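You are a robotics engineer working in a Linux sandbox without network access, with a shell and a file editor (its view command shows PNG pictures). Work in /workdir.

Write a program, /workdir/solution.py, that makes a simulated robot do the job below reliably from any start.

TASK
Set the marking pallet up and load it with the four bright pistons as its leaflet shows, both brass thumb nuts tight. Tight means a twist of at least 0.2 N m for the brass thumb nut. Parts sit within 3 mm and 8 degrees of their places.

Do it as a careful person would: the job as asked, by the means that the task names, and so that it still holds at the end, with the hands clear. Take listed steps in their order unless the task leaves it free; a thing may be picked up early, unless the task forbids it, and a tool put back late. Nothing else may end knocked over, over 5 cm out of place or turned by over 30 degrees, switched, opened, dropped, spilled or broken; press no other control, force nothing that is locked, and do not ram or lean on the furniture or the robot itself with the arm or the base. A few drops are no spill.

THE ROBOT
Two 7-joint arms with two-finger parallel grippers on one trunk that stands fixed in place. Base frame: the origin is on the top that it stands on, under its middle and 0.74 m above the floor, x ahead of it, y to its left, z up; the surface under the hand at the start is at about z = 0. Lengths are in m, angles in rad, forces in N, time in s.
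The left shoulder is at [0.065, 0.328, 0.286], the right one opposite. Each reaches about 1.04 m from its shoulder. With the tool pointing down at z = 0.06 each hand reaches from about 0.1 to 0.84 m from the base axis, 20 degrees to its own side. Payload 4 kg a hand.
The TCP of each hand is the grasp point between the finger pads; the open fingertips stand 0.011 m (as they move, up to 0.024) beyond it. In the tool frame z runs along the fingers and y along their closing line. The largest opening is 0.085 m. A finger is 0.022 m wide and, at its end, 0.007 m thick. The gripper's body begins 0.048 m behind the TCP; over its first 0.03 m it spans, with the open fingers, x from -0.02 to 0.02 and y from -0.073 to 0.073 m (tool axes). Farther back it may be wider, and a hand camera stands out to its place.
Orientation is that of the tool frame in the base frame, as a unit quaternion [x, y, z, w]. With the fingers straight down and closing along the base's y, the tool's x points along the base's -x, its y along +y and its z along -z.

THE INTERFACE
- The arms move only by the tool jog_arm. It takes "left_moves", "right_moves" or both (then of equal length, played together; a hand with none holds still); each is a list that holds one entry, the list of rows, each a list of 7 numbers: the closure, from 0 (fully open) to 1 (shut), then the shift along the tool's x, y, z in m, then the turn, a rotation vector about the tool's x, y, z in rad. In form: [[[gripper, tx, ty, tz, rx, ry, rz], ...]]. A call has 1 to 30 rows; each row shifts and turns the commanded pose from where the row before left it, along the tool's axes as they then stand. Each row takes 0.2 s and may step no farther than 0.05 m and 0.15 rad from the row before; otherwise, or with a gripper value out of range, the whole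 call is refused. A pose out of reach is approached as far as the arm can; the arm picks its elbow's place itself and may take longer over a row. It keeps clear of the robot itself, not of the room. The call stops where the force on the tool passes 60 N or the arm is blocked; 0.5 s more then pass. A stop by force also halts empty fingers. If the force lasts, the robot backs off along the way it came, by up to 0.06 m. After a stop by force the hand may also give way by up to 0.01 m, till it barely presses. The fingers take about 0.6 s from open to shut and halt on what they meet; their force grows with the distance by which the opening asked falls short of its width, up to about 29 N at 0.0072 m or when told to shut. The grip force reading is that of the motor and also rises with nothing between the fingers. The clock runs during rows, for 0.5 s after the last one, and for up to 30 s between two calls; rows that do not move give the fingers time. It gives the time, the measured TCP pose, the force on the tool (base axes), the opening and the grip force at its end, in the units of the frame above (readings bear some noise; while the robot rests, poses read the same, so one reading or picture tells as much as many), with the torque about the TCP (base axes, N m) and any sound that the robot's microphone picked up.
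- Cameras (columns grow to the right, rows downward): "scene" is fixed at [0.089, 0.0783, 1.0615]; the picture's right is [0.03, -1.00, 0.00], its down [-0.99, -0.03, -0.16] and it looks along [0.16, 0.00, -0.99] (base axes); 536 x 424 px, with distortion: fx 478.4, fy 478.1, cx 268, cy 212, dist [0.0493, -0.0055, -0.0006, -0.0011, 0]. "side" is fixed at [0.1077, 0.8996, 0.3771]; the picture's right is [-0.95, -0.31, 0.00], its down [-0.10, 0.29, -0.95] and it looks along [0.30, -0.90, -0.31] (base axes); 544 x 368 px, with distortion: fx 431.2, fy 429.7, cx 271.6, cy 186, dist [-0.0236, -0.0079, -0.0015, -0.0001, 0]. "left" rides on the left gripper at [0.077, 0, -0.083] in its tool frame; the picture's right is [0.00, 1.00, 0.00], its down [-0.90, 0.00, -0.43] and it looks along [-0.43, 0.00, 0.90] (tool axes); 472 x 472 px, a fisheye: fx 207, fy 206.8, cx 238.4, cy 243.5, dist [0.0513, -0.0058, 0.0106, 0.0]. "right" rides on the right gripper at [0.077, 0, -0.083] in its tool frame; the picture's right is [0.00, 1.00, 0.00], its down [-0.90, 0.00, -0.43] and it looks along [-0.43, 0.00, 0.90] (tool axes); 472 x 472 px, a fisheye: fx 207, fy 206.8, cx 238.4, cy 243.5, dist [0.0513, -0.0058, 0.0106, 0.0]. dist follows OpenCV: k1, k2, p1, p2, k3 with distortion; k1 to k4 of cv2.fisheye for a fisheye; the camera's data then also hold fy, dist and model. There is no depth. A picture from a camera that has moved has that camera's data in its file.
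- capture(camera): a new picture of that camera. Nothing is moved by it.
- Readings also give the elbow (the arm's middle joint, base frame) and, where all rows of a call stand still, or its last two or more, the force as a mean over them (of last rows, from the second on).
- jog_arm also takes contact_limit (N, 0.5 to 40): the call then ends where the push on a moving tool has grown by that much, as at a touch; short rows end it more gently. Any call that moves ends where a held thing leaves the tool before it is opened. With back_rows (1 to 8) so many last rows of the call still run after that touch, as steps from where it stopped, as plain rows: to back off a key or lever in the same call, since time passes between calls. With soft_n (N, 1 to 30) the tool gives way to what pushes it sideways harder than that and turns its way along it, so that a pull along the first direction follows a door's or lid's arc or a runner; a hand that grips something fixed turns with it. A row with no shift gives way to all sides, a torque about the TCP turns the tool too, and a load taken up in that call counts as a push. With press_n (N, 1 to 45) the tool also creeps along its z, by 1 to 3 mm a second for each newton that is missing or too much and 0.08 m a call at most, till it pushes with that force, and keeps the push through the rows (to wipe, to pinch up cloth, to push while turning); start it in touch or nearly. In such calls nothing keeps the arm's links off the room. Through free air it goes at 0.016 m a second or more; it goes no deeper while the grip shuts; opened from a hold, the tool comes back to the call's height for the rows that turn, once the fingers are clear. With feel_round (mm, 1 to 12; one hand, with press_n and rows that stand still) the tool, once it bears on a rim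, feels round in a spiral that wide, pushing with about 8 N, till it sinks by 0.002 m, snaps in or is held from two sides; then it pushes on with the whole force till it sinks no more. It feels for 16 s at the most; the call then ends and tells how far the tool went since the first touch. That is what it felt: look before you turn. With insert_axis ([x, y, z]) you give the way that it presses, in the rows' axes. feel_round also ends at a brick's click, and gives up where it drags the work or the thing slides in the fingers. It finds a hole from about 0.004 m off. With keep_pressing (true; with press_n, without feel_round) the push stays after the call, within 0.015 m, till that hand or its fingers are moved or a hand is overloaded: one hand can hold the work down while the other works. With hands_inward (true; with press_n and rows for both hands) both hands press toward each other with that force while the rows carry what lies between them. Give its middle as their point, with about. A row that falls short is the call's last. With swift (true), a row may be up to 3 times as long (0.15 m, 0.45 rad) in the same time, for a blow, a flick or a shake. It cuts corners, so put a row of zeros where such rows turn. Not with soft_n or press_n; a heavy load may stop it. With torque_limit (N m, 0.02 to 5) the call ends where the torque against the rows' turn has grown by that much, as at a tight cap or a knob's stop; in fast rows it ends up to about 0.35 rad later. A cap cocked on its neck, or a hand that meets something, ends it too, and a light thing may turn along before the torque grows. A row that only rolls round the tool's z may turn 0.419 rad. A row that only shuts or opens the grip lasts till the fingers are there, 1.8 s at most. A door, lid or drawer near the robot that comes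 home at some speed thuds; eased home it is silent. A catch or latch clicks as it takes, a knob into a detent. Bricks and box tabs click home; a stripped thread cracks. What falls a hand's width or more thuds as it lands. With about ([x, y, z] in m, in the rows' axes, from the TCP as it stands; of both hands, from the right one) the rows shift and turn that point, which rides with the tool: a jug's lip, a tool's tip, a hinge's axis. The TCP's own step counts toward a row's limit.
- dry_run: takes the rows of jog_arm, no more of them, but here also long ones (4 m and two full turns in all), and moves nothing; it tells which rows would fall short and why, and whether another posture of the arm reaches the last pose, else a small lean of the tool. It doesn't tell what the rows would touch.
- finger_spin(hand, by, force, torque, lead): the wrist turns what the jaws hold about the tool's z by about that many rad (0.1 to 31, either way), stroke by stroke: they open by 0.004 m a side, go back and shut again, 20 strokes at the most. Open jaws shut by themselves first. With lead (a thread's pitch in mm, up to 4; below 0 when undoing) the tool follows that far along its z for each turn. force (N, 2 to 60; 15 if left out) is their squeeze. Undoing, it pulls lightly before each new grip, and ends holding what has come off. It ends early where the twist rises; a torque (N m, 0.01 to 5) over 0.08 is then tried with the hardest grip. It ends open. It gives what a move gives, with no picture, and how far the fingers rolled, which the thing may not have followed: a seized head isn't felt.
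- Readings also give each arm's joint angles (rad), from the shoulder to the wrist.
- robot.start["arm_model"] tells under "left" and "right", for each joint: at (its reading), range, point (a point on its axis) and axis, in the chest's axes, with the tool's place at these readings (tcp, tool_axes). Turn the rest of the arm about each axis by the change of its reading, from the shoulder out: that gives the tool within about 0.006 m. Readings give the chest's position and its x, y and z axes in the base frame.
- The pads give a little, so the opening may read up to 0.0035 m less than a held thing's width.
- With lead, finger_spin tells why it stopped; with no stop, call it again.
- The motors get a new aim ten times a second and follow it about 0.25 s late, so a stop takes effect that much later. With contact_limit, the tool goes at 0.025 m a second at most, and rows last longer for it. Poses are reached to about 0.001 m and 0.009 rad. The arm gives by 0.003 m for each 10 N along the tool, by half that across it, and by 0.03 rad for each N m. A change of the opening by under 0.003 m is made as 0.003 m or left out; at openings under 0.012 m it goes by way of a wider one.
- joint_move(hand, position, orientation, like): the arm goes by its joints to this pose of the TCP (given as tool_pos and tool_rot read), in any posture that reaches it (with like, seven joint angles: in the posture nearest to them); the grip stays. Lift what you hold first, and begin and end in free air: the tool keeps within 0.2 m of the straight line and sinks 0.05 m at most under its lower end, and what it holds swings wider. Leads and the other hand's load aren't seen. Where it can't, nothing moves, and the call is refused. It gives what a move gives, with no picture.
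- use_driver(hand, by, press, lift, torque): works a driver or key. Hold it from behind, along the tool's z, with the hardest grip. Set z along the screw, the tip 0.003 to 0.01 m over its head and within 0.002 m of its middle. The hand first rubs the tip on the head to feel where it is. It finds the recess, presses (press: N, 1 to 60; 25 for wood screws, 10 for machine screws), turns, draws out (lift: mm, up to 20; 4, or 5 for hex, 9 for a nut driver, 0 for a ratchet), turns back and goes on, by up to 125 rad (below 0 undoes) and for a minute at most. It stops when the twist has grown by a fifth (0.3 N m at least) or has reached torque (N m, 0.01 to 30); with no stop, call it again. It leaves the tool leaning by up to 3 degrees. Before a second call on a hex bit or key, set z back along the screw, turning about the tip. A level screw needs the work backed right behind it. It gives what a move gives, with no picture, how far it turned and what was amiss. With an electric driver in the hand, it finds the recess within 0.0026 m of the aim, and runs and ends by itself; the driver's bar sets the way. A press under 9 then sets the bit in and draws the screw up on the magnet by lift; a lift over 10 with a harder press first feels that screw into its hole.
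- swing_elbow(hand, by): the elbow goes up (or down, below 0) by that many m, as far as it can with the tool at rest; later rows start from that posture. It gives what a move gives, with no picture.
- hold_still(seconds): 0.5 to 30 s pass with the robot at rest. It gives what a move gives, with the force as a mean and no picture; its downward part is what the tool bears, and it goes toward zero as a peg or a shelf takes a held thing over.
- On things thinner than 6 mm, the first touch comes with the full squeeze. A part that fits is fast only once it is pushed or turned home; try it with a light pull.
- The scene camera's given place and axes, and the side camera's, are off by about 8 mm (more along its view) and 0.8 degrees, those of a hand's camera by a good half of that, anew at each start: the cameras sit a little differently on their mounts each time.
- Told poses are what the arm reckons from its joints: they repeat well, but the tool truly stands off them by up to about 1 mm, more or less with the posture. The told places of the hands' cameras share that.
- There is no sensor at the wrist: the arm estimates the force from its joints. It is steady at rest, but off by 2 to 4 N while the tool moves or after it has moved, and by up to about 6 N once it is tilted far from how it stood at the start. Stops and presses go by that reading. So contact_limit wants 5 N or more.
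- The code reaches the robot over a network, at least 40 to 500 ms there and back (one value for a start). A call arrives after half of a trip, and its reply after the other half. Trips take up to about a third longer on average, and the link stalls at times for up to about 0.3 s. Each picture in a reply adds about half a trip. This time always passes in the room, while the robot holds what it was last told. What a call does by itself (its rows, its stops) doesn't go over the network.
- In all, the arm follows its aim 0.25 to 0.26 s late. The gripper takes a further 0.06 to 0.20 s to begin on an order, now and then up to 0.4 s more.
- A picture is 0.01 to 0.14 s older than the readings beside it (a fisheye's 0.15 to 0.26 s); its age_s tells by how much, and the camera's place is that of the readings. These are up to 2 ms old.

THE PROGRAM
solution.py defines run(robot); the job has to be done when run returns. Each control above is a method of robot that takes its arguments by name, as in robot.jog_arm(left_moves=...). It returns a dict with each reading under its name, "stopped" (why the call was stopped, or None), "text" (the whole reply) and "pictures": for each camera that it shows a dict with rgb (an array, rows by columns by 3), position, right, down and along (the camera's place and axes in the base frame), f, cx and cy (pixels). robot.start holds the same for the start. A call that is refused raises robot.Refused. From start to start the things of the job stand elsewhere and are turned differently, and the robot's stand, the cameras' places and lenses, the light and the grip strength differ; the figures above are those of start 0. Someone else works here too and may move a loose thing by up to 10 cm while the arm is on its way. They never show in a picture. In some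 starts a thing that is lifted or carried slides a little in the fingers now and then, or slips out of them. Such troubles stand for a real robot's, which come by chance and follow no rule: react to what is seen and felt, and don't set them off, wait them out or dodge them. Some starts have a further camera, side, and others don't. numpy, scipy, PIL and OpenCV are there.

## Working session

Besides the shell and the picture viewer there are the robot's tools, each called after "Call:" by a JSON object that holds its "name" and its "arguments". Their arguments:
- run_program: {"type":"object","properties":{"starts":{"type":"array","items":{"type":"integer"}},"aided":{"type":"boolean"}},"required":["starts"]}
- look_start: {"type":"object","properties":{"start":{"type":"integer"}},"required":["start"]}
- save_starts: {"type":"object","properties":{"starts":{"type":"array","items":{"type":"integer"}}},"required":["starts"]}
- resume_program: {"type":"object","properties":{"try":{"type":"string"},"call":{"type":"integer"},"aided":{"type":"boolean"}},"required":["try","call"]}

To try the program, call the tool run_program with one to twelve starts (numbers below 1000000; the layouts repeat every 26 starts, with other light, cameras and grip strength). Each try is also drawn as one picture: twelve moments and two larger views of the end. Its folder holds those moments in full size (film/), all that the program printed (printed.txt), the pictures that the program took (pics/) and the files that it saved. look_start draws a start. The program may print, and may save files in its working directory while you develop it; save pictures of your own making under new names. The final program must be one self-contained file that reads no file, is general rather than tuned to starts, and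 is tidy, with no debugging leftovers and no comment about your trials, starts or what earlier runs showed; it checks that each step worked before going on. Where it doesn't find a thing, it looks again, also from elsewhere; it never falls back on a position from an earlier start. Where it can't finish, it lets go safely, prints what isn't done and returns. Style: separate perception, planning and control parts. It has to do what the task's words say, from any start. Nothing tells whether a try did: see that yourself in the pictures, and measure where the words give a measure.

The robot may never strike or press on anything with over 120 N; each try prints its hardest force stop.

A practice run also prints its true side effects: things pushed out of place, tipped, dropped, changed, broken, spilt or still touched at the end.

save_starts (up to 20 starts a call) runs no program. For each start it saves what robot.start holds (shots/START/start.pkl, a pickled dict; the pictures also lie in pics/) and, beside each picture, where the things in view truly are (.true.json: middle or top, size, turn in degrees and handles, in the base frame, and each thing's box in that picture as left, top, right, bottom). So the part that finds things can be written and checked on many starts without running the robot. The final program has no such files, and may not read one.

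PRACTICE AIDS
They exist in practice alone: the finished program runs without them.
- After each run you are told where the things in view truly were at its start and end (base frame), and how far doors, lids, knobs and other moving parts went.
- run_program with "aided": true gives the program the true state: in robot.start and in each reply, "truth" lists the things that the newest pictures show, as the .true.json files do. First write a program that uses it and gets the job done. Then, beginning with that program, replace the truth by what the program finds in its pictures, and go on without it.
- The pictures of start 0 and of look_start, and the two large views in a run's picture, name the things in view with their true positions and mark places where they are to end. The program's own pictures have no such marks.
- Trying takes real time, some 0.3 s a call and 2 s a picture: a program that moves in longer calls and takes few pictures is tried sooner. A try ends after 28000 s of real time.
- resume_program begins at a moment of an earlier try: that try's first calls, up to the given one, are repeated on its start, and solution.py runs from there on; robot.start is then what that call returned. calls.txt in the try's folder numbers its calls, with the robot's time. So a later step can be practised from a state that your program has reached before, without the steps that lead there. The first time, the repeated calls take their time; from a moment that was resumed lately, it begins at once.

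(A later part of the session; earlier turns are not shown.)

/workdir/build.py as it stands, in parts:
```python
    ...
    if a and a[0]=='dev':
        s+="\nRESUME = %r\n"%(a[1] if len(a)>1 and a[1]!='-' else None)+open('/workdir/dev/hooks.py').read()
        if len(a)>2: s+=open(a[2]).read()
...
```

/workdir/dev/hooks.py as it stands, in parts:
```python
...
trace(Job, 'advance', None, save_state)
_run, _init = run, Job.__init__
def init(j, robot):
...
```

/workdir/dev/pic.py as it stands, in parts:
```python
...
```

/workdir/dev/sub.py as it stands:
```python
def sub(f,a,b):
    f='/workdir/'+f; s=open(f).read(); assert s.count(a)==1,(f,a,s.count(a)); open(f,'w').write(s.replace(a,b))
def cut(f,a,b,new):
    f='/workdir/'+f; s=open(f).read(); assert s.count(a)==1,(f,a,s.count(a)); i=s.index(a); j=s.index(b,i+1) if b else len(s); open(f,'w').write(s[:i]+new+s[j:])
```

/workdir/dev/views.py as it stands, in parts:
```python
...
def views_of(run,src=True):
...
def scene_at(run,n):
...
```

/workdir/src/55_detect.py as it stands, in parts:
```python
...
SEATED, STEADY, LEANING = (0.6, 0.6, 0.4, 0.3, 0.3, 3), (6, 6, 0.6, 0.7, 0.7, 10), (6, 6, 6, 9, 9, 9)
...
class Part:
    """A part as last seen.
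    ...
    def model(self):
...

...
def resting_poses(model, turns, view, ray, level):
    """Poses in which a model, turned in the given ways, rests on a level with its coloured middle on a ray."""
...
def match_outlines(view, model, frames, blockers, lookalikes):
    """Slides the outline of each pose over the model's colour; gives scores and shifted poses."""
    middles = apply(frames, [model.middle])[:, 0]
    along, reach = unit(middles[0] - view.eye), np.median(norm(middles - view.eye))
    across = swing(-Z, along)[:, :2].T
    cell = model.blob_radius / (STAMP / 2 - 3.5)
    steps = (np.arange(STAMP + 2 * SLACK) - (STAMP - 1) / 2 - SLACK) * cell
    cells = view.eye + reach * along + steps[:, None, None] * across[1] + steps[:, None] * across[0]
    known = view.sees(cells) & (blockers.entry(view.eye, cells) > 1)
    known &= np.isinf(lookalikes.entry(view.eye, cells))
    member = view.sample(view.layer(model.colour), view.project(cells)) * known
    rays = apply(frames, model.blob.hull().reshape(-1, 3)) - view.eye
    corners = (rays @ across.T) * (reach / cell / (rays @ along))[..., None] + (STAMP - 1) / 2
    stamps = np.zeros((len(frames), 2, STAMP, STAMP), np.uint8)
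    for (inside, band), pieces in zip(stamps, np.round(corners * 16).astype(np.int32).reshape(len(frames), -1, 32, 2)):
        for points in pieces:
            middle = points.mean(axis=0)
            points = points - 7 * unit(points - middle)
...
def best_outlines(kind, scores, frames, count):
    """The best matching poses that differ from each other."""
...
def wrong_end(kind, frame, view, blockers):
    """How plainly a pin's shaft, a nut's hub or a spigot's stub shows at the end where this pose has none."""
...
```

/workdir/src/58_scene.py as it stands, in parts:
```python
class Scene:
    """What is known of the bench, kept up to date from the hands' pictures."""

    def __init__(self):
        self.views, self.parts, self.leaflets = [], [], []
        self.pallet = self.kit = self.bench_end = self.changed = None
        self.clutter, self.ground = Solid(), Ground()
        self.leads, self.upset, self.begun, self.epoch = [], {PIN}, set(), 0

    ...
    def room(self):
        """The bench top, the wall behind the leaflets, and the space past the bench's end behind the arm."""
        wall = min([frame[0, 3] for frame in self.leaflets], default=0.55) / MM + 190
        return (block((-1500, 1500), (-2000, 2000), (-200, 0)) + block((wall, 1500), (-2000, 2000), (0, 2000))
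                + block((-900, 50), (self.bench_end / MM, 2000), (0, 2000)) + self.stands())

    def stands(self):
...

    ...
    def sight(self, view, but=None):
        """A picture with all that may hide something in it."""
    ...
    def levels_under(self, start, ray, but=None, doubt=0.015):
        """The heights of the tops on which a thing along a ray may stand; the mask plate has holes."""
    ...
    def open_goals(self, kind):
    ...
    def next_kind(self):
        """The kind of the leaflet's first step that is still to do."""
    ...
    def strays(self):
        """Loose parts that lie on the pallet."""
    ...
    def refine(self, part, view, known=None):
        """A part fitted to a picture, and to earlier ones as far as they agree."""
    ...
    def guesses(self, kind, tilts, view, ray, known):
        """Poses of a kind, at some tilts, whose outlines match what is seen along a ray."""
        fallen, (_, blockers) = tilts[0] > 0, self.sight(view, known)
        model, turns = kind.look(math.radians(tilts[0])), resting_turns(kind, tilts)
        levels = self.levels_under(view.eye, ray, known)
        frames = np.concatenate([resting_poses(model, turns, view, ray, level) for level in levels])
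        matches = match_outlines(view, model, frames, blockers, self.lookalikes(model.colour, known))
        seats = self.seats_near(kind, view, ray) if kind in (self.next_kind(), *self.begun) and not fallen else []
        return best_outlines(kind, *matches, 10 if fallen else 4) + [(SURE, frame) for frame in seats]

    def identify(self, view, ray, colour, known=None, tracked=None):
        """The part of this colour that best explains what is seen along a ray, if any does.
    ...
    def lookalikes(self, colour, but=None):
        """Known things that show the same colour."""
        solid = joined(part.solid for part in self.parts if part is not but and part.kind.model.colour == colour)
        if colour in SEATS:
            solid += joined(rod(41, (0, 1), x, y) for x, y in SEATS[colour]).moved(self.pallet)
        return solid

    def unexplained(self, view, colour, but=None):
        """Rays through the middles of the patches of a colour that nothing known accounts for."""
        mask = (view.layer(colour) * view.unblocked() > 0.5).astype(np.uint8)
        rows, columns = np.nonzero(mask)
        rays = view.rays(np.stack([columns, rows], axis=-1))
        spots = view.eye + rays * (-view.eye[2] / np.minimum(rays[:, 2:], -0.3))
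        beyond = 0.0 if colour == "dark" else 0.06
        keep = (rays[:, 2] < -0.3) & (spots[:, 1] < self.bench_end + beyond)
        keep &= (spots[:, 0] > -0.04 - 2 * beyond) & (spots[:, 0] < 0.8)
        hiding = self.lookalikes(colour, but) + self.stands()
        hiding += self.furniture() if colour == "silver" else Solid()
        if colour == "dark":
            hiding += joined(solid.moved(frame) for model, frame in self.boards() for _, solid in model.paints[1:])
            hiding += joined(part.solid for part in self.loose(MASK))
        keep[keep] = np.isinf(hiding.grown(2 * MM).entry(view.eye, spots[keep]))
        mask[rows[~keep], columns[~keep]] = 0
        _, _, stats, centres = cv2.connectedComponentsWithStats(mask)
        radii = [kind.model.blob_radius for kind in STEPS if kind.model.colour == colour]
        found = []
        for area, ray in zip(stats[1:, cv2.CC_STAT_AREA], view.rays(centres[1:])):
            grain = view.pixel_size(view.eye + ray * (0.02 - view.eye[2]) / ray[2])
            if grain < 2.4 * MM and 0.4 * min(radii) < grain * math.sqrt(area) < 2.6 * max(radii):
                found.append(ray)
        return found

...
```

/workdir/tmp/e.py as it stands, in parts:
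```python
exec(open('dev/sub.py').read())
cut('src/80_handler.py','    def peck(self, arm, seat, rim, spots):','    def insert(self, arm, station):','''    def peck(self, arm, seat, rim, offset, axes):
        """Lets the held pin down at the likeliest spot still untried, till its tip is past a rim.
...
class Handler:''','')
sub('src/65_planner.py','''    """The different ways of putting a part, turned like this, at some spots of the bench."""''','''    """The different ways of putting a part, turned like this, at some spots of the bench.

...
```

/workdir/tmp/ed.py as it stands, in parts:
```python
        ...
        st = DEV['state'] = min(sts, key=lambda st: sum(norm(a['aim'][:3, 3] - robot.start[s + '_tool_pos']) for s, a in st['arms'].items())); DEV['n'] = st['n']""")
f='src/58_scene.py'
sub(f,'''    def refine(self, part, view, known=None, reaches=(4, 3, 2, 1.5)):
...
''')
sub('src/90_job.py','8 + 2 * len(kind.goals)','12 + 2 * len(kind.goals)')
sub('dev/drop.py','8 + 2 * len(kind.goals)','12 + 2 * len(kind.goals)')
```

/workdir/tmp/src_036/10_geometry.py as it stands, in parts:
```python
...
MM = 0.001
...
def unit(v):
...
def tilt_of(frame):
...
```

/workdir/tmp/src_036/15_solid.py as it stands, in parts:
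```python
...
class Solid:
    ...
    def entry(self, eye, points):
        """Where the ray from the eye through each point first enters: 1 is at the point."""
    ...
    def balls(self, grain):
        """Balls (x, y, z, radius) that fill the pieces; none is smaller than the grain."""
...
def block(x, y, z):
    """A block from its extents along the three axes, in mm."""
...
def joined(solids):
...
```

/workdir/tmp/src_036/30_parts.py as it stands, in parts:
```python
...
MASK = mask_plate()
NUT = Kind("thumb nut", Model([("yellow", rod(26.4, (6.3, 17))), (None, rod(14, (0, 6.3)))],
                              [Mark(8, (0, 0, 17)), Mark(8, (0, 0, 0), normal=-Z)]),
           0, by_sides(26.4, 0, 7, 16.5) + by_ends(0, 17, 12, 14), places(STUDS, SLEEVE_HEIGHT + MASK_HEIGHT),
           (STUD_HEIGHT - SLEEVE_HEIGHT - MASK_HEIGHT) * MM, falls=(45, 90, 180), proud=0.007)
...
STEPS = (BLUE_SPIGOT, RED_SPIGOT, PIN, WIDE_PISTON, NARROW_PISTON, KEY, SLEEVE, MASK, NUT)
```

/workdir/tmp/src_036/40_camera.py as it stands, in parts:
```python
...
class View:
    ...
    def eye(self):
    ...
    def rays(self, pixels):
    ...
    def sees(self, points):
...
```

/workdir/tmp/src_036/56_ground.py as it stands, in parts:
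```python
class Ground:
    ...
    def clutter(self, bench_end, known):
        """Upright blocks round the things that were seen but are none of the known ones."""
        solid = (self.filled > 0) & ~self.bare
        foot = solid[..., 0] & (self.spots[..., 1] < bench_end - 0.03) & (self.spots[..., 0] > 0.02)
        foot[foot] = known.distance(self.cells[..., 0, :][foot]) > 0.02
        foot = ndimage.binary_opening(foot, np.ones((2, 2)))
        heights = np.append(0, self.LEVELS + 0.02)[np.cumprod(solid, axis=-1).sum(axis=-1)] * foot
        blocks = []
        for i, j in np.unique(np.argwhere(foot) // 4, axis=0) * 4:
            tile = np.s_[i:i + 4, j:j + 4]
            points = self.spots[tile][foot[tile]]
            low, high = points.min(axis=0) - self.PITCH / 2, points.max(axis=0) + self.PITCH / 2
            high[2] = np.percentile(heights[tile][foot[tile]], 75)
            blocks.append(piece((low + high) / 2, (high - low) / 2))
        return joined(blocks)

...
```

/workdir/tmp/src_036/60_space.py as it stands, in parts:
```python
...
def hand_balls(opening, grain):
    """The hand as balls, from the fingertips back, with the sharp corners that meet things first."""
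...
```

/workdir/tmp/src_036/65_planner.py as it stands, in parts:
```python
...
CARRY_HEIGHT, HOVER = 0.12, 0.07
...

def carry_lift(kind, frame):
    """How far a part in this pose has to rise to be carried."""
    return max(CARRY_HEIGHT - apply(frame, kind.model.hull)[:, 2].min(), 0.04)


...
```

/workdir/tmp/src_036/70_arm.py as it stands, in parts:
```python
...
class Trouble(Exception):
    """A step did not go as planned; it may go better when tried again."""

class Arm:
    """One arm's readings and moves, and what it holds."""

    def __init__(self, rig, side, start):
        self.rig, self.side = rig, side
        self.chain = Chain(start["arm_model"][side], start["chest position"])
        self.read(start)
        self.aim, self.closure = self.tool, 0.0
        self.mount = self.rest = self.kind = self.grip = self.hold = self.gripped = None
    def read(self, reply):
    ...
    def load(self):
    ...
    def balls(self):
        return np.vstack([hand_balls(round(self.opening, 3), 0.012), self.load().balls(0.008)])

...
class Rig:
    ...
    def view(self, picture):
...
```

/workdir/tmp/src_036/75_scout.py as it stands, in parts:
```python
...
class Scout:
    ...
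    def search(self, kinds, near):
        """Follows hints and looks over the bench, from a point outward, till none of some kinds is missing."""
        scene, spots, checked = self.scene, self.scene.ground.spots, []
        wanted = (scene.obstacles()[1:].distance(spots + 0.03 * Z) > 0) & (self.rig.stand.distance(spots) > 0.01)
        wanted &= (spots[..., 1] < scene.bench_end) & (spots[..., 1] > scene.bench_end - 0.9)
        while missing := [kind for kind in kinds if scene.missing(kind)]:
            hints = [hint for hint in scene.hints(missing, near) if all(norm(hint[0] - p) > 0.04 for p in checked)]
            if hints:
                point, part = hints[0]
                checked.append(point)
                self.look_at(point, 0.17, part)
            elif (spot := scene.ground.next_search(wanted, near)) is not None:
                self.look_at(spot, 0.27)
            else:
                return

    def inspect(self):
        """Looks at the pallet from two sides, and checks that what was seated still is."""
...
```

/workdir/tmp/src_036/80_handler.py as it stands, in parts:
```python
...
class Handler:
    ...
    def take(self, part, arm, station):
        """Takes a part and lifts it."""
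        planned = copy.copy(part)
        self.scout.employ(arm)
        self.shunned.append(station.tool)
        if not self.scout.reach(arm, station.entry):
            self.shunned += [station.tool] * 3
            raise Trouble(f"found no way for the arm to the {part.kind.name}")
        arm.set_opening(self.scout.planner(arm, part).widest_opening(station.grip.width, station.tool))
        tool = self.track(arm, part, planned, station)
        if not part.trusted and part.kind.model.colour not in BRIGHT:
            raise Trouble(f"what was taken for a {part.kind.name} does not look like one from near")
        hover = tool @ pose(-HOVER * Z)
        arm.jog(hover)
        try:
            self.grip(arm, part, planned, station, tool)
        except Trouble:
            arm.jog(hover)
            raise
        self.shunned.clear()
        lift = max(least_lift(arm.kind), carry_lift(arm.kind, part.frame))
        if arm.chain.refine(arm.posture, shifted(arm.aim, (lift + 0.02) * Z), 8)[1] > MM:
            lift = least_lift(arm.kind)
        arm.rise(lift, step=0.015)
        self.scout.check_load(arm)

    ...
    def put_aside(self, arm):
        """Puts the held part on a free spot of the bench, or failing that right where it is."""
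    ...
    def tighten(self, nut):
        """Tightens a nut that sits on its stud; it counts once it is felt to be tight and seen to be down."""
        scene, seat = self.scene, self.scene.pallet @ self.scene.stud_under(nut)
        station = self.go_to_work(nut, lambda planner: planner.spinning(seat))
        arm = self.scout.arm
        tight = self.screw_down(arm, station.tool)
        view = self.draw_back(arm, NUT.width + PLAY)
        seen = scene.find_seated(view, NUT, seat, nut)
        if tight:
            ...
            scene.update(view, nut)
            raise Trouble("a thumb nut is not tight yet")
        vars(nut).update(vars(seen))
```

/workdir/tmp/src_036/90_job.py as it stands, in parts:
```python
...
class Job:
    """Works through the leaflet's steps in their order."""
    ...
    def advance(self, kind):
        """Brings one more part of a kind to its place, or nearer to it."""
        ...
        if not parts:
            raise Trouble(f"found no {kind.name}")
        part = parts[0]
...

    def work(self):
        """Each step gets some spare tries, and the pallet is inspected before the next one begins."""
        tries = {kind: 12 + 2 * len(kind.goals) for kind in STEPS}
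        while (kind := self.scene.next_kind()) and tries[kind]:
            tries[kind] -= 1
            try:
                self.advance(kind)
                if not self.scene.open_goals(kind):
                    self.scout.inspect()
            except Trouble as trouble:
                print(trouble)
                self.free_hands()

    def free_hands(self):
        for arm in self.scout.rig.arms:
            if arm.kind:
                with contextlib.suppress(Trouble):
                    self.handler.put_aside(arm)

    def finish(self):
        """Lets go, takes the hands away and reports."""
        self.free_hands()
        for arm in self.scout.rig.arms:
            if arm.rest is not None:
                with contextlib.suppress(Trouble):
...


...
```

```bash
cd /workdir && python3 - <<'EOF'
import glob,re,collections
rows=[]
for f in sorted(glob.glob('runs/03[0-6]*/printed.txt')):
    L=open(f).read().split('\n')
    for i,l in enumerate(L):
        if l.startswith('== PICK'):
            foc=None; res=None
            for m in L[i+1:i+40]:
                if m.startswith('     focus') and foc is None: foc=m
                if m.startswith(('== PUT','== DROP')) or 'slipped' in m: res='ok'; break
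                if m.startswith(('the ','what','found','== STATE')): res=m[:40]; break
            if foc:
                g=re.match(r'     focus (.*?) \((.*?)\).*tilt (\S+) sc (\S+) gr (\S+)',foc)
                if float(g.group(4))<0.7: rows.append((f[5:-12],g.group(1),g.group(2),g.group(3),g.group(4),g.group(5),res))
for r in rows: print(*r)
EOF
```

```text
030_start67 key 502.0 271.4 18.0 0.0 0.63 0.95 what was taken for a key does not look l
031_start73 index pin 414.5 528.5 15.8 180.0 0.67 0.96 the index pin is not where it was seen
034_start100 blue spigot 80.8 -164.8 16.7 39.9 0.69 0.97 ok
034_start82 index pin 451.6 330.3 30.6 45.0 0.62 0.92 the index pin is not where it was seen
034_start82 index pin 557.7 570.9 6.4 76.0 0.69 0.92 the index pin is not where it was seen
035_start86 red spigot 240.8 -166.7 44.3 36.8 0.59 1.06 the red spigot is not where it was seen
035_start86 red spigot 287.6 -183.7 51.0 88.8 0.50 0.95 the red spigot is not where it was seen
035_start86 red spigot 280.4 -157.1 24.0 34.3 0.55 1.05 the red spigot is not where it was seen
035_start86 red spigot 283.5 -175.1 41.4 53.3 0.51 0.97 the red spigot is not where it was seen
035_start86 red spigot 274.6 -155.0 50.7 87.8 0.59 0.98 the red spigot is not where it was seen
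035_start86 red spigot 263.4 -135.0 49.9 14.1 0.66 1.43 the red spigot is not where it was seen
035_start86 red spigot 236.5 -146.7 54.1 18.8 0.69 1.45 the red spigot is not where it was seen
035_start86 red spigot 262.2 -149.5 36.3 55.4 0.60 1.05 the red spigot is not where it was seen
035_start87 blue spigot 710.9 887.6 23.0 140.2 0.64 1.03 what was taken for a blue spigot does no
035_start87 blue spigot 711.6 888.1 22.3 140.1 0.59 1.02 what was taken for a blue spigot does no
035_start87 blue spigot 711.6 888.1 22.2 140.1 0.59 1.02 what was taken for a blue spigot does no
035_start87 blue spigot 711.6 888.2 22.3 140.0 0.60 1.02 what was taken for a blue spigot does no
035_start87 blue spigot 711.6 888.2 22.1 140.2 0.58 1.03 what was taken for a blue spigot does no
035_start87 blue spigot 711.6 888.2 22.1 140.2 0.58 1.02 what was taken for a blue spigot does no
035_start87 blue spigot 711.6 888.1 22.2 140.3 0.59 1.02 what was taken for a blue spigot does no
035_start87 blue spigot 711.6 888.1 22.2 140.2 0.58 1.02 what was taken for a blue spigot does no
035_start87 blue spigot 711.6 888.2 22.1 140.1 0.57 1.02 what was taken for a blue spigot does no
035_start87 blue spigot 711.6 888.2 22.1 140.2 0.59 1.02 what was taken for a blue spigot does no
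035_start87 blue spigot 711.6 888.2 22.2 140.1 0.56 1.02 what was taken for a blue spigot does no
035_start90 red spigot 221.8 -215.9 51.9 36.0 0.55 1.02 the red spigot is not where it was seen
035_start90 narrow piston 211.5 -119.4 0.0 0.0 0.62 0.85 what was taken for a narrow piston does 
035_start93 red spigot 531.2 597.6 15.8 23.4 0.59 1.03 the red spigot is not where it was seen
036_start105 blue spigot -43.7 -448.7 24.2 66.0 0.62 2.06 the blue spigot is not where it was seen
036_start105 blue spigot -72.7 -408.8 20.5 51.6 0.57 2.15 the blue spigot is not where it was seen
036_start105 blue spigot -68.6 -431.0 22.8 89.9 0.69 2.09 the blue spigot is not where it was seen
036_start107 key 386.3 720.4 33.8 95.6 0.66 0.94 the key is not where it was seen
036_start111 blue spigot 75.0 60.5 17.1 39.7 0.51 0.86 the blue spigot is not where it was seen
036_start111 blue spigot 74.9 60.1 17.1 39.7 0.51 0.86 the blue spigot is not where it was seen
036_start111 blue spigot 73.9 60.4 14.6 32.9 0.53 1.02 the fingers met something on their way t
036_start111 blue spigot 73.8 57.5 32.9 121.6 0.56 1.19 the blue spigot is not where it was seen
036_start111 red spigot 206.1 -452.2 11.0 14.0 0.52 1.66 the red spigot is not where it was seen
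036_start111 red spigot 201.8 -453.3 15.7 19.3 0.56 1.69 the red spigot is not where it was seen
036_start111 red spigot 200.8 -452.0 10.9 11.6 0.66 2.31 the red spigot is not where it was seen
036_start111 red spigot 199.6 -449.1 11.1 14.4 0.64 2.27 the red spigot is not where it was seen
036_start111 red spigot 203.0 -458.0 12.6 20.0 0.55 1.69 the red spigot is not where it was seen
036_start111 red spigot 202.0 -457.5 11.3 19.6 0.55 1.77 the red spigot is not where it was seen
036_start111 red spigot 201.4 -453.1 11.1 12.6 0.65 2.29 the red spigot is not where it was seen
036_start111 red spigot 204.0 -459.6 11.0 16.2 0.54 1.58 the red spigot is not where it was seen
036_start111 red spigot 204.3 -449.5 11.0 12.2 0.55 1.64 the red spigot is not where it was seen
036_start111 red spigot 200.5 -455.5 11.2 15.5 0.65 1.93 the red spigot is not where it was seen
036_start111 red spigot 200.7 -452.7 11.1 14.7 0.65 2.25 the red spigot is not where it was seen
036_start111 red spigot 240.3 -461.6 30.9 180.0 0.62 2.17 the red spigot is not where it was seen
```

```bash
cd /workdir && grep -n "CARRY_HEIGHT\|carry_lift" src/*.py | cut -c1-160 && python3 - <<'EOF'
exec(open('dev/sub.py').read())
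sub('src/58_scene.py','class Scene:','''WORK_LENGTH = 0.95    # of the bench, from its end; beyond lies another job's place


class Scene:''')
sub('src/58_scene.py','''        """The bench top, the wall behind the leaflets, and the space past the bench's end behind the arm."""
        wall = min([frame[0, 3] for frame in self.leaflets], default=0.55) / MM + 190
        return (block((-1500, 1500), (-2000, 2000), (-200, 0)) + block((wall, 1500), (-2000, 2000), (0, 2000))
                + block((-900, 50), (self.bench_end / MM, 2000), (0, 2000)) + self.stands())
''','''        """The bench top, the wall behind the leaflets, and what lies unseen beyond both ends of the work place."""
        wall, end = min([frame[0, 3] for frame in self.leaflets], default=0.55) / MM + 190, self.bench_end / MM
        return (block((-1500, 1500), (-2000, 2000), (-200, 0)) + block((wall, 1500), (-2000, 2000), (0, 2000))
                + block((-900, 50), (end, 2000), (0, 2000)) + self.stands()
                + block((170, 1500), (-2000, end - WORK_LENGTH / MM - 60), (0, 160)))
''')
sub('src/58_scene.py','''        keep = (rays[:, 2] < -0.3) & (spots[:, 1] < self.bench_end + beyond)
''','''        keep = (rays[:, 2] < -0.3) & (-beyond < self.bench_end - spots[:, 1])
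        keep &= self.bench_end - spots[:, 1] < WORK_LENGTH
''')
sub('src/75_scout.py','(spots[..., 1] > scene.bench_end - 0.9)','(spots[..., 1] > scene.bench_end - WORK_LENGTH + 0.05)')
sub('src/56_ground.py','''        """Upright blocks round the things that were seen but are none of the known ones."""''','''        """Upright blocks round the things that were seen but are none of the known ones; a tall one gets more room."""''')
sub('src/56_ground.py','''np.append(0, self.LEVELS + 0.02)[''','''np.append(0, self.LEVELS + [0.02, 0.02, 0.02, 0.07])[''')
sub('src/65_planner.py','''def carry_lift(kind, frame):
    """How far a part in this pose has to rise to be carried."""
    return max(CARRY_HEIGHT - apply''','''def carry_lift(kind, frame, height=CARRY_HEIGHT):
    """How far a part in this pose has to rise to be carried at a height."""
    return max(height - apply''')
sub('src/70_arm.py','''class Arm:''','''class Fruitless(Trouble):
    """A long effort came to nothing; it is worth only a few more tries."""


class Arm:''')
sub('src/70_arm.py','''        return np.vstack([hand_balls(round(self.opening, 3), 0.012), self.load().balls(0.008)])''','''        """The hand and its load, with room for the load to sway between the pads."""
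        return np.vstack([hand_balls(round(self.opening, 3), 0.012), self.load().balls(0.008) + [0, 0, 0, 0.007]])''')
sub('src/80_handler.py','''        """Takes a part and lifts it."""
        planned = copy.copy(part)
''','''        """Takes a part and lifts it; off the bench only just over its neighbours, so that it can't fall far."""
        planned = copy.copy(part)
        height = CARRY_HEIGHT if part.kind is MASK or part in self.scene.strays() else LOW_CARRY
''')
sub('src/80_handler.py','carry_lift(arm.kind, part.frame))','carry_lift(arm.kind, part.frame, height))')
sub('src/80_handler.py','''raise Trouble("a thumb nut is not tight yet")''','''raise (Trouble if tight else Fruitless)("a thumb nut is not tight yet")''')
sub('src/90_job.py','raise Trouble(f"found no {kind.name}")','raise Fruitless(f"found no {kind.name}")')
cut('src/90_job.py','    def work(self):','    def finish','''    def work(self):
        """Each step gets some spare tries, and the pallet is inspected before the next one begins.

        Any failure only costs tries, for a fit or a plan that breaks down may well work from the next picture.
        """
        tries = {kind: 14 + 2 * len(kind.goals) for kind in STEPS}
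        while (kind := self.scene.next_kind()) and tries[kind] > 0:
            tries[kind] -= 1
            try:
                self.advance(kind)
                if not self.scene.open_goals(kind):
                    self.scout.inspect()
            except Exception as failure:
                print(failure)
                tries[kind] -= 3 * isinstance(failure, Fruitless)
                self.free_hands()

    def free_hands(self):
        for arm in self.scout.rig.arms:
            if arm.kind:
                with contextlib.suppress(Exception):
                    self.handler.put_aside(arm)

''')
sub('src/90_job.py','''    except Trouble as trouble:
        print(trouble)
    job.finish()''','''    except Exception as failure:
        print(failure)
    job.finish()''')
EOF
grep -n "CARRY_HEIGHT =" -B3 -A6 src/65_planner.py; cat dev/drop.py; grep -n "def balls" -A16 src/15_solid.py
```

```text
src/65_planner.py:6:CARRY_HEIGHT, HOVER = 0.12, 0.07
src/65_planner.py:114:def carry_lift(kind, frame):
src/65_planner.py:116:    return max(CARRY_HEIGHT - apply(frame, kind.model.hull)[:, 2].min(), 0.04)
src/65_planner.py:213:        lifts = np.concatenate([[carry_lift(kind, t.frames[0]) * Z] * len(t.frames) for t in targets])
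src/75_scout.py:33:            if arm.tool[2, 3] < 2 * CARRY_HEIGHT:
src/80_handler.py:143:        lift = max(least_lift(arm.kind), carry_lift(arm.kind, part.frame))


# ---------------- dev test: opens the fingers now and then after a lift, to practise picking up fallen parts ----------------
QUOTA = {BLUE_SPIGOT: 2, RED_SPIGOT: 1, PIN: 2, WIDE_PISTON: 1, NARROW_PISTON: 1, KEY: 1, SLEEVE: 1, MASK: 0, NUT: 1}
_take = Handler.take
def take(h, part, arm, station):
    if 'rng' not in DEV: DEV['rng'] = np.random.default_rng(int(abs(h.scene.pallet[0, 3]) * 1e7) + DEV.get('seed', 0))
    rng, kind, fresh = DEV['rng'], part.kind, not part.fallen and DEV.get('just') is not part.kind
    _take(h, part, arm, station)
    DEV['just'] = None
    if QUOTA[kind] and fresh:
        QUOTA[kind] -= 1; DEV['just'] = kind
        arm = h.scout.arm
        way = unit((h.scene.pallet - arm.tool)[:3, 3] * [1, 1, 0]) * rng.uniform(0, 0.05) + rng.normal(0, 0.004, 3) - rng.uniform(0, 0.03) * Z
        arm.jog(shifted(arm.aim, way) @ pose(matrix=rotation(rng.normal(0, 0.06, 3))), contact_limit=12)
        print('== DROP', kind.name, show(arm.tool @ arm.hold))
        arm.set_opening(arm.opening + 0.006); arm.set_opening(0)
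        DEV['refund'] = 1
        h.scout.check_load(arm)
Handler.take = take
GIVEN_UP = []
_open = Scene.open_goals
Scene.open_goals = lambda sc, kind: [] if kind in GIVEN_UP else _open(sc, kind)
def work(j):
    tries = {kind: 12 + 2 * len(kind.goals) for kind in STEPS}
    while kind := j.scene.next_kind():
        if not tries[kind]:
            print('== GIVE UP', kind.name); GIVEN_UP.append(kind)
            if kind in SPIGOTS or kind in (SLEEVE, MASK): return
            continue
        tries[kind] -= 1
        try:
            j.advance(kind)
            if not j.scene.open_goals(kind): j.scout.inspect()
        except Trouble as trouble:
            print(trouble); j.free_hands()
        tries[kind] += DEV.pop('refund', 0)
Job.work = work
77:    def balls(self, grain):
78-        """Balls (x, y, z, radius) that fill the pieces; none is smaller than the grain."""
79-        out = [np.zeros((0, 4))]
80-        for centre, axes, half, is_round in zip(*vars(self).values()):
81-            radius = max(half.min(), grain)
82-            reach = np.maximum(half - np.minimum(radius, np.maximum(half.min(), 0.6 * grain)), 0)
83-            steps = [np.linspace(-r, r, 1 + math.ceil(1.4 * r / radius)) for r in reach]
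84-            points = np.stack(np.meshgrid(*steps), axis=-1).reshape(-1, 3)
85-            if is_round:
86-                points[:, :2] *= np.minimum(1, reach[0] / (norm(points[:, :2]) + 1e-9))[:, None]
87-            out.append(np.column_stack([points @ axes.T + centre, np.full(len(points), radius)]))
88-        return np.concatenate(out)
89-
90-    def creases(self, spacing):
91-        """Points along all sharp edges, and the edges' directions there."""
92-        points, tangents = [np.zeros((0, 3))], [np.zeros((0, 3))]
93-        for centre, axes, half, is_round in zip(*vars(self).values()):
```

```bash
cd /workdir && python3 - <<'EOF'
exec(open('dev/sub.py').read())
sub('src/65_planner.py','CARRY_HEIGHT, HOVER = 0.12, 0.07','CARRY_HEIGHT, LOW_CARRY, HOVER = 0.12, 0.065, 0.07')
sub('dev/hooks.py','''_run, _init = run, Job.__init__''','''def guard(cls, name):
    f = getattr(cls, name)
    def g(*a, **k):
        try: return f(*a, **k)
        except Trouble: raise
        except Exception: print('CRASH in', name); traceback.print_exc(file=sys.stdout); raise
    setattr(cls, name, g)
for c, n in ((Job, 'advance'), (Scout, 'inspect'), (Scout, 'survey'), (Handler, 'put_aside')): guard(c, n)
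_run, _init = run, Job.__init__''')
sub('dev/drop.py','if not tries[kind]:','if tries[kind] <= 0:')
sub('dev/drop.py','''print(trouble); j.free_hands()''','''print(trouble); j.free_hands(); tries[kind] -= 3 * isinstance(trouble, Fruitless)''')
EOF
cat > tmp/nutid.py <<'EOF'
exec(open('/workdir/dev/views.py').read())
import time
V=views_of('036_start104')
for n,p in ((1078,(483.6,308.6,31)),(1081,(485.6,309,31)),(1084,(485.6,309.6,31)),(1104,(343,153,85)),(1126,(343,153,85)),(1067,(470.9,316.2,31)),(1070,(470.9,316.2,31))):
    sc=scene_at('036_start104',n); sc.upset.add(NUT); v=V[n]; sc.views=[v]
    sc.parts=[q for q in sc.parts if q.kind is not NUT]
    t=time.time(); q=sc.identify(v,unit(np.array(p)*MM-v.eye),'yellow')
    print(n,q and (q.kind.name,(q.frame[:3,3]*1e3).round(1),round(np.degrees(tilt_of(q.frame))),round(q.score,2)),'%.1fs'%(time.time()-t))
EOF
python3 tmp/nutid.py 2>&1 | grep -v "^==" | tail; python3 build.py dev
```

```text
1078 ('thumb nut', array([477.3, 305.9,  24.9]), 45, np.float64(0.64)) 0.3s
1081 ('thumb nut', array([487.7, 308.2,  20. ]), 0, np.float64(0.59)) 0.3s
1084 ('thumb nut', array([487.6, 308.9,  20. ]), 0, np.float64(0.64)) 0.3s
1104 None 0.0s
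1126 None 0.0s
1067 ('thumb nut', array([471.1, 315.7,  20. ]), 0, np.float64(0.8)) 0.3s
1070 ('thumb nut', array([470.9, 315.8,  20. ]), 0, np.float64(0.8)) 0.3s
3166 lines
```

```bash
cd /workdir && cat > tmp/nutid2.py <<'EOF'
exec(open('/workdir/dev/views.py').read())
V=views_of('036_start104')
for n,p in ((1078,(483.6,308.6,31)),(1081,(485.6,309,31)),(1084,(485.6,309.6,31)),(1104,(343,153,85))):
    sc=scene_at('036_start104',n); sc.upset.add(NUT); v=V[n]; sc.views=[v]
    sc.parts=[q for q in sc.parts if q.kind is not NUT]
    ray=unit(np.array(p)*MM-v.eye); print(n,sc.levels_under(v.eye,ray))
    for tilts in ((0,),(45,90,180),(180,)):
        for o,F in sc.guesses(NUT,tilts,v,ray,None):
            for sp in (STEADY,LEANING):
                q=sc.refine(Part(NUT,F,sp),v); 
                print('  ',tilts,'outline %.2f'%o,'tilt0 %.0f'%np.degrees(tilt_of(F)),'S' if sp is STEADY else 'L',(q.frame[:3,3]*1e3).round(1),round(np.degrees(tilt_of(q.frame))),'sc %.2f'%q.score,'edges %.0f'%q.edges,'wrong %.2f'%wrong_end(NUT,q.frame,*sc.sight(v)))
EOF
python3 tmp/nutid2.py 2>&1 | grep -v "^==" | awk '!/tilt0 (45|90)/ || NR%7==0' | head -70; python3 dev/pic.py 036_start104 1078 1081 1084 1067 1070 1104 --crop 170 170 310 310
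```

```text
1078 [np.float64(0.020000000198073777), 0.0]
   (0,) outline 0.83 tilt0 0 S [483.7 308.6  20. ] 0 sc 0.46 edges 87 wrong 1.00
   (0,) outline 0.83 tilt0 0 L [481.9 308.7  20.6] 6 sc 0.42 edges 87 wrong 1.00
   (0,) outline 0.67 tilt0 0 S [489.4 311.   -0. ] 0 sc 0.59 edges 26 wrong 0.78
   (0,) outline 0.67 tilt0 0 L [486.8 309.6  13.8] 7 sc 0.46 edges 86 wrong 1.00
   (45, 90, 180) outline 0.75 tilt0 45 L [483.5 311.9   4. ] 36 sc 0.40 edges 52 wrong 1.00
   (45, 90, 180) outline 0.73 tilt0 45 S [477.3 305.9  24.9] 45 sc 0.65 edges 99 wrong 0.00
   (45, 90, 180) outline 0.71 tilt0 45 L [483.7 310.4   6.9] 54 sc 0.00 edges 59 wrong 1.00
   (180,) outline 0.52 tilt0 180 S [491.1 311.4  17. ] 180 sc 0.62 edges 37 wrong 0.00
   (180,) outline 0.52 tilt0 180 L [495.8 311.5  21.2] 153 sc 0.44 edges 60 wrong 0.00
   (180,) outline 0.47 tilt0 180 S [492.8 309.5  37. ] 180 sc 0.32 edges 102 wrong 0.00
   (180,) outline 0.47 tilt0 180 L [490.4 308.9  41.1] 148 sc 0.62 edges 107 wrong 0.00
1081 [np.float64(0.020000000198073777), 0.0]
   (0,) outline 0.85 tilt0 0 S [487.7 308.2  20. ] 0 sc 0.51 edges 92 wrong 1.00
   (0,) outline 0.85 tilt0 0 L [488.2 309.1  20.4] 5 sc 0.50 edges 92 wrong 1.00
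   (0,) outline 0.82 tilt0 0 S [481.4 311.8  -0. ] 0 sc 0.26 edges 15 wrong 1.00
   (0,) outline 0.82 tilt0 0 L [481.7 311.8   0.1] 1 sc 0.52 edges 14 wrong 1.00
   (45, 90, 180) outline 0.72 tilt0 90 S [486.8 313.5  13.2] 90 sc 0.10 edges 22 wrong 0.00
   (45, 90, 180) outline 0.68 tilt0 90 L [468.5 319.5  12.4] 84 sc 0.32 edges 22 wrong 0.64
   (45, 90, 180) outline 0.63 tilt0 90 S [467.9 323.9  13.2] 90 sc 0.10 edges 21 wrong 0.10
1084 [np.float64(0.020000000198073777), 0.0]
   (0,) outline 0.68 tilt0 0 S [487.6 308.9  20. ] 0 sc 0.63 edges 95 wrong 0.34
   (0,) outline 0.68 tilt0 0 L [486.4 308.5  15. ] 4 sc 0.74 edges 95 wrong 0.18
   (0,) outline 0.61 tilt0 0 S [469.4 317.3  -0. ] 0 sc -0.27 edges 0 wrong 0.00
   (0,) outline 0.61 tilt0 0 L [469.4 317.3  -0. ] 0 sc 0.00 edges 0 wrong 0.00
   (45, 90, 180) outline 0.72 tilt0 45 L [478.  318.3   5.5] 47 sc 0.07 edges 8 wrong 0.00
   (45, 90, 180) outline 0.55 tilt0 90 S [483.5 316.4  13.2] 90 sc -0.03 edges 22 wrong 0.00
   (45, 90, 180) outline 0.53 tilt0 90 L [461.3 324.4   8.5] 81 sc 0.13 edges 19 wrong 0.00
1104 [np.float64(0.07326395218861365), np.float64(0.018), 0.0]
```

View /workdir/tmp/p.png

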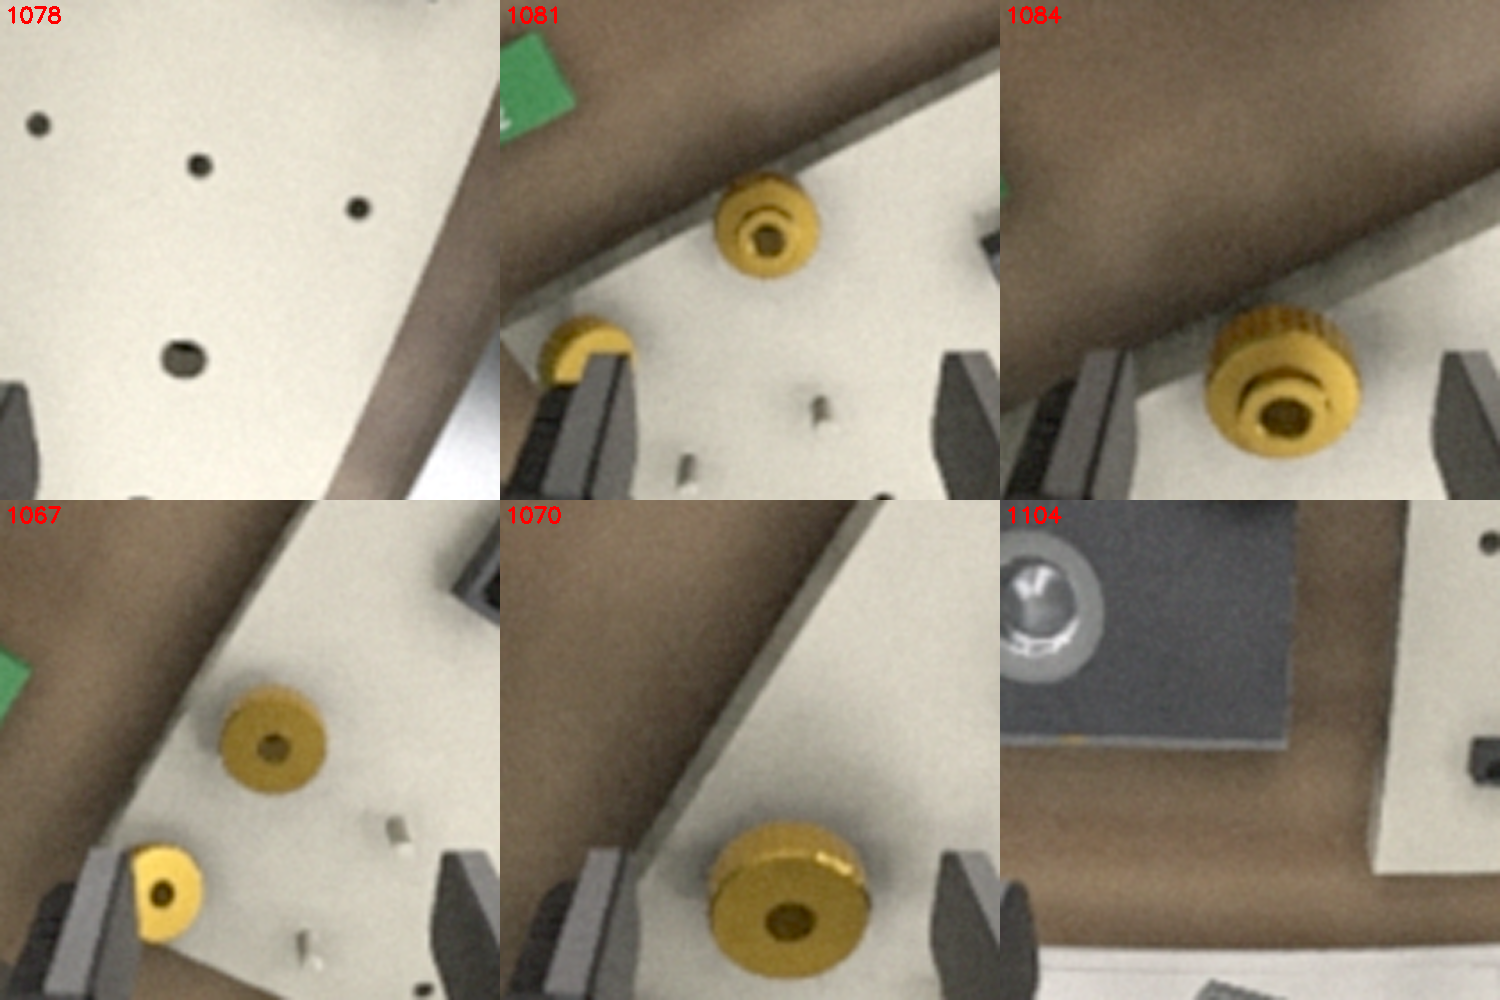

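```bash
cd /workdir && python3 - <<'EOF'
exec(open('dev/sub.py').read())
sub('src/55_detect.py','''    known = view.sees(cells) & (blockers.entry(view.eye, cells) > 1)
''','''    above = np.minimum(1, (view.eye[2] - np.median(middles[:, 2])) / (view.eye[2] - cells[..., 2]))
    known = view.sees(cells) & (blockers.entry(view.eye, cells) > above)
''')
sub('src/58_scene.py','''        levels = self.levels_under(view.eye, ray, known)
        frames = np.concatenate([resting_poses(model, turns, view, ray, level) for level in levels])
        matches = match_outlines(view, model, frames, blockers, self.lookalikes(model.colour, known))
''','''        lookalikes = self.lookalikes(model.colour, known)
        matches = [match_outlines(view, model, resting_poses(model, turns, view, ray, level), blockers, lookalikes)
                   for level in self.levels_under(view.eye, ray, known)]
        scores, frames = (np.concatenate(values) for values in zip(*matches))
''')
sub('src/58_scene.py','best_outlines(kind, *matches, 10','best_outlines(kind, scores, frames, 10')
EOF
python3 tmp/nutid.py 2>&1 | grep -v "^==" | tail; cat dev/resurvey.py dev/rs.py; ls -la tmp/r1 tmp/r2
```

```text
1078 ('thumb nut', array([484.8, 309.2,  37. ]), 180, np.float64(0.78)) 0.3s
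1081 ('thumb nut', array([485.4, 308.9,  37. ]), 180, np.float64(0.82)) 0.4s
1084 ('thumb nut', array([485.7, 309.6,  37. ]), 180, np.float64(0.78)) 0.3s
1104 None 0.1s
1126 None 0.0s
1067 ('thumb nut', array([471.1, 315.7,  20. ]), 0, np.float64(0.82)) 0.3s
1070 ('thumb nut', array([470.9, 315.8,  20. ]), 0, np.float64(0.85)) 0.4s
"""python3 dev/resurvey.py run...: feeds the survey's pictures of a run to the current perception"""
import sys; exec(open('/workdir/dev/views.py').read())
from tools_truth import truth
for run_ in sys.argv[1:]:
    with contextlib.redirect_stdout(io.StringIO()):
        V=views_of(run_); d='/workdir/runs/'+run_
        n0=int(sorted(glob.glob(d+'/state_*.pkl'))[0][-7:-4]); old=scene_at(run_,n0)
        log=load_log(d); st=decode(log[0][2])
        class R: start=st
        rig=Rig(R); first=[rig.view(p) for p in st['pictures'].values()]
        sc=Scene(); t=time.process_time(); sc.read_layout(first); sc.pallet=old.pallet
        vs=[v for n,v in V.items() if n<=n0]
        sc.read_layout(first+vs[:5])
        for v in vs: sc.update(v)
    print(run_,len(vs),'views %.0f s'%(time.process_time()-t),'kit',show(sc.kit),'missing',[k.name for k in STEPS if sc.missing(k)],'leads',[(c,p.round(3)) for c,p in sc.leads])
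    compare(sc.parts,truth(int(run_.split('start')[1])%26))
import re,sys
for f in ('tmp/r1','tmp/r2'):
  for l in open(f):
    m=re.search(r'sc ([\d.]+).*?err \[(.*?)\].*tilt (\S+)',l)
    if 'views' in l: print(l.strip()[:170])
    elif m:
        e=[abs(float(x)) for x in m.group(2).split()]
        if max(e[:2])>2.6 or e[2]>1.5 or float(m.group(1))<.72 or abs(float(m.group(3)))>8: print(l.rstrip()[:140])
    elif not re.search(r'(key|thumb nut) .*sc (0\.[89]|1\.)',l): print(l.rstrip()[:140])
-rw-r--r-- 1 agent agent 8053 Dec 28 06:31 tmp/r1
-rw-r--r-- 1 agent agent 4155 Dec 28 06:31 tmp/r2
```

```bash
cd /workdir && python3 - <<'EOF'
exec(open('dev/sub.py').read())
sub('src/58_scene.py','''        """Known things that show the same colour."""
        solid = joined(part.solid for part in self.parts if part is not but and part.kind.model.colour == colour)
''','''        """Known things that show the same colour; of the mask plate only the handle does."""
        solid = joined(part.solid[:1] if part.kind is MASK else part.solid
                       for part in self.parts if part is not but and part.kind.model.colour == colour)
''')
EOF
python3 tmp/nutid.py 2>&1 | grep -v "^==" | tail; export OMP_NUM_THREADS=1 OPENBLAS_NUM_THREADS=1; cp tmp/r1 tmp/r1_old; cp tmp/r2 tmp/r2_old; A=$(grep views tmp/r1 | cut -d' ' -f1); B=$(grep views tmp/r2 | cut -d' ' -f1); echo $A $B; python3 dev/rs.py > tmp/rs_old.txt;  (python3 dev/resurvey.py $A 036_start104 036_start105 > tmp/r1 2>&1) & (python3 dev/resurvey.py $B 036_start107 036_start111 036_start117 035_start93 > tmp/r2 2>&1); wait; cat tmp/rs_old.txt; echo ======; python3 dev/rs.py
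```

```text
1078 ('thumb nut', array([484.8, 309.2,  37. ]), 180, np.float64(0.78)) 0.4s
1081 ('thumb nut', array([485.4, 308.9,  37. ]), 180, np.float64(0.82)) 0.3s
1084 ('thumb nut', array([485.7, 309.6,  37. ]), 180, np.float64(0.78)) 0.3s
1104 ('thumb nut', array([341.6, 160.2,  70.8]), 38, np.float64(0.76)) 0.3s
1126 ('thumb nut', array([342.2, 155.6,  91.4]), 175, np.float64(0.79)) 0.3s
1067 ('thumb nut', array([471.1, 315.7,  20. ]), 0, np.float64(0.82)) 0.4s
1070 ('thumb nut', array([470.9, 315.8,  20. ]), 0, np.float64(0.85)) 0.3s
035_start86 034_start100 031_start73 029_start52 035_start93 030_start62
035_start86 8 views 12 s kit (361.9 597.5 20.0) yaw 89.9 tilt 0.0 missing [] leads []
034_start100 7 views 13 s kit (363.9 298.2 20.0) yaw 90.1 tilt 0.0 missing [] leads []
031_start73 8 views 16 s kit (299.7 757.4 20.0) yaw 89.6 tilt 0.0 missing [] leads []
029_start52 14 views 31 s kit (346.8 302.9 20.0) yaw 89.2 tilt 0.0 missing [] leads []
   red spigot     (487.4 127.1 10.0) yaw -173.4 tilt 0.0 sc 0.96 gr 1.19 S err [0.8 0.2 2.4] yaw 0.6 tilt -12.0
035_start93 12 views 29 s kit (363.5 597.9 20.0) yaw 90.1 tilt 0.0 missing [] leads []
   blue spigot    (122.0 676.8 11.3) yaw -67.4 tilt 8.1 sc 0.90 gr 1.28 L err [0.1 0.8 0.5] yaw -0.4 tilt 8.1
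030_start62 7 views 17 s kit (362.2 598.6 20.0) yaw 90.2 tilt 0.0 missing ['blue spigot'] leads [('yellow', array([0.612, 0.606, 0.02 ]))]
   blue spigot    (120.6 637.4 14.8) yaw 47.7 tilt 34.7 sc 0.65 gr 2.18 L FALSE
   blue spigot    (126.4 666.6 11.5) yaw 82.5 tilt 16.2 sc 0.65 gr 2.10 L err [24.1  3.7  4.5] yaw 142.5 tilt 16.2
======
035_start86 8 views 15 s kit (361.9 597.5 20.0) yaw 89.9 tilt 0.0 missing ['thumb nut'] leads []
034_start100 7 views 16 s kit (363.9 298.2 20.0) yaw 90.1 tilt 0.0 missing [] leads []
031_start73 8 views 19 s kit (299.7 757.4 20.0) yaw 89.6 tilt 0.0 missing ['blue spigot'] leads []
029_start52 14 views 32 s kit (346.8 302.9 20.0) yaw 89.2 tilt 0.0 missing ['thumb nut'] leads []
   red spigot     (487.4 127.1 10.0) yaw -173.4 tilt 0.0 sc 0.96 gr 1.19 S err [0.8 0.2 2.4] yaw 0.6 tilt -12.0
036_start104 10 views 25 s kit (346.8 302.4 20.0) yaw 89.2 tilt 0.0 missing [] leads []
036_start105 9 views 24 s kit (377.5 483.9 20.0) yaw 89.4 tilt 0.0 missing [] leads []
   red spigot     (148.3 502.6 10.0) yaw -32.8 tilt 0.0 sc 0.98 gr 1.46 S err [ 0.6 -0.3  2.4] yaw 0.2 tilt -12.0
035_start93 12 views 27 s kit (363.5 597.9 20.0) yaw 90.1 tilt 0.0 missing [] leads []
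   blue spigot    (122.0 676.8 11.3) yaw -67.4 tilt 8.1 sc 0.90 gr 1.28 L err [0.1 0.8 0.5] yaw -0.4 tilt 8.1
030_start62 7 views 17 s kit (362.2 598.6 20.0) yaw 90.2 tilt 0.0 missing ['blue spigot'] leads [('yellow', array([0.612, 0.606, 0.02 ]))]
   blue spigot    (120.6 637.4 14.8) yaw 47.7 tilt 34.7 sc 0.65 gr 2.18 L FALSE
   blue spigot    (126.4 666.6 11.5) yaw 82.5 tilt 16.2 sc 0.65 gr 2.10 L err [24.1  3.7  4.5] yaw 142.5 tilt 16.2
036_start107 7 views 22 s kit (312.9 849.5 20.0) yaw 87.1 tilt 0.0 missing [] leads []
036_start111 7 views 16 s kit (312.0 298.9 20.0) yaw 90.1 tilt 0.0 missing [] leads []
036_start117 8 views 20 s kit (314.4 847.8 20.0) yaw 90.0 tilt 0.0 missing ['red spigot'] leads []
   red spigot     (204.5 811.0 22.6) yaw 1.4 tilt 21.2 sc 0.74 gr 1.49 L err [ 3.6 -2.3  1.1] yaw 1.4 tilt 21.2
035_start93 12 views 25 s kit (363.5 597.9 20.0) yaw 90.1 tilt 0.0 missing [] leads []
   blue spigot    (122.0 676.8 11.3) yaw -67.4 tilt 8.1 sc 0.90 gr 1.28 L err [0.1 0.8 0.5] yaw -0.4 tilt 8.1
```

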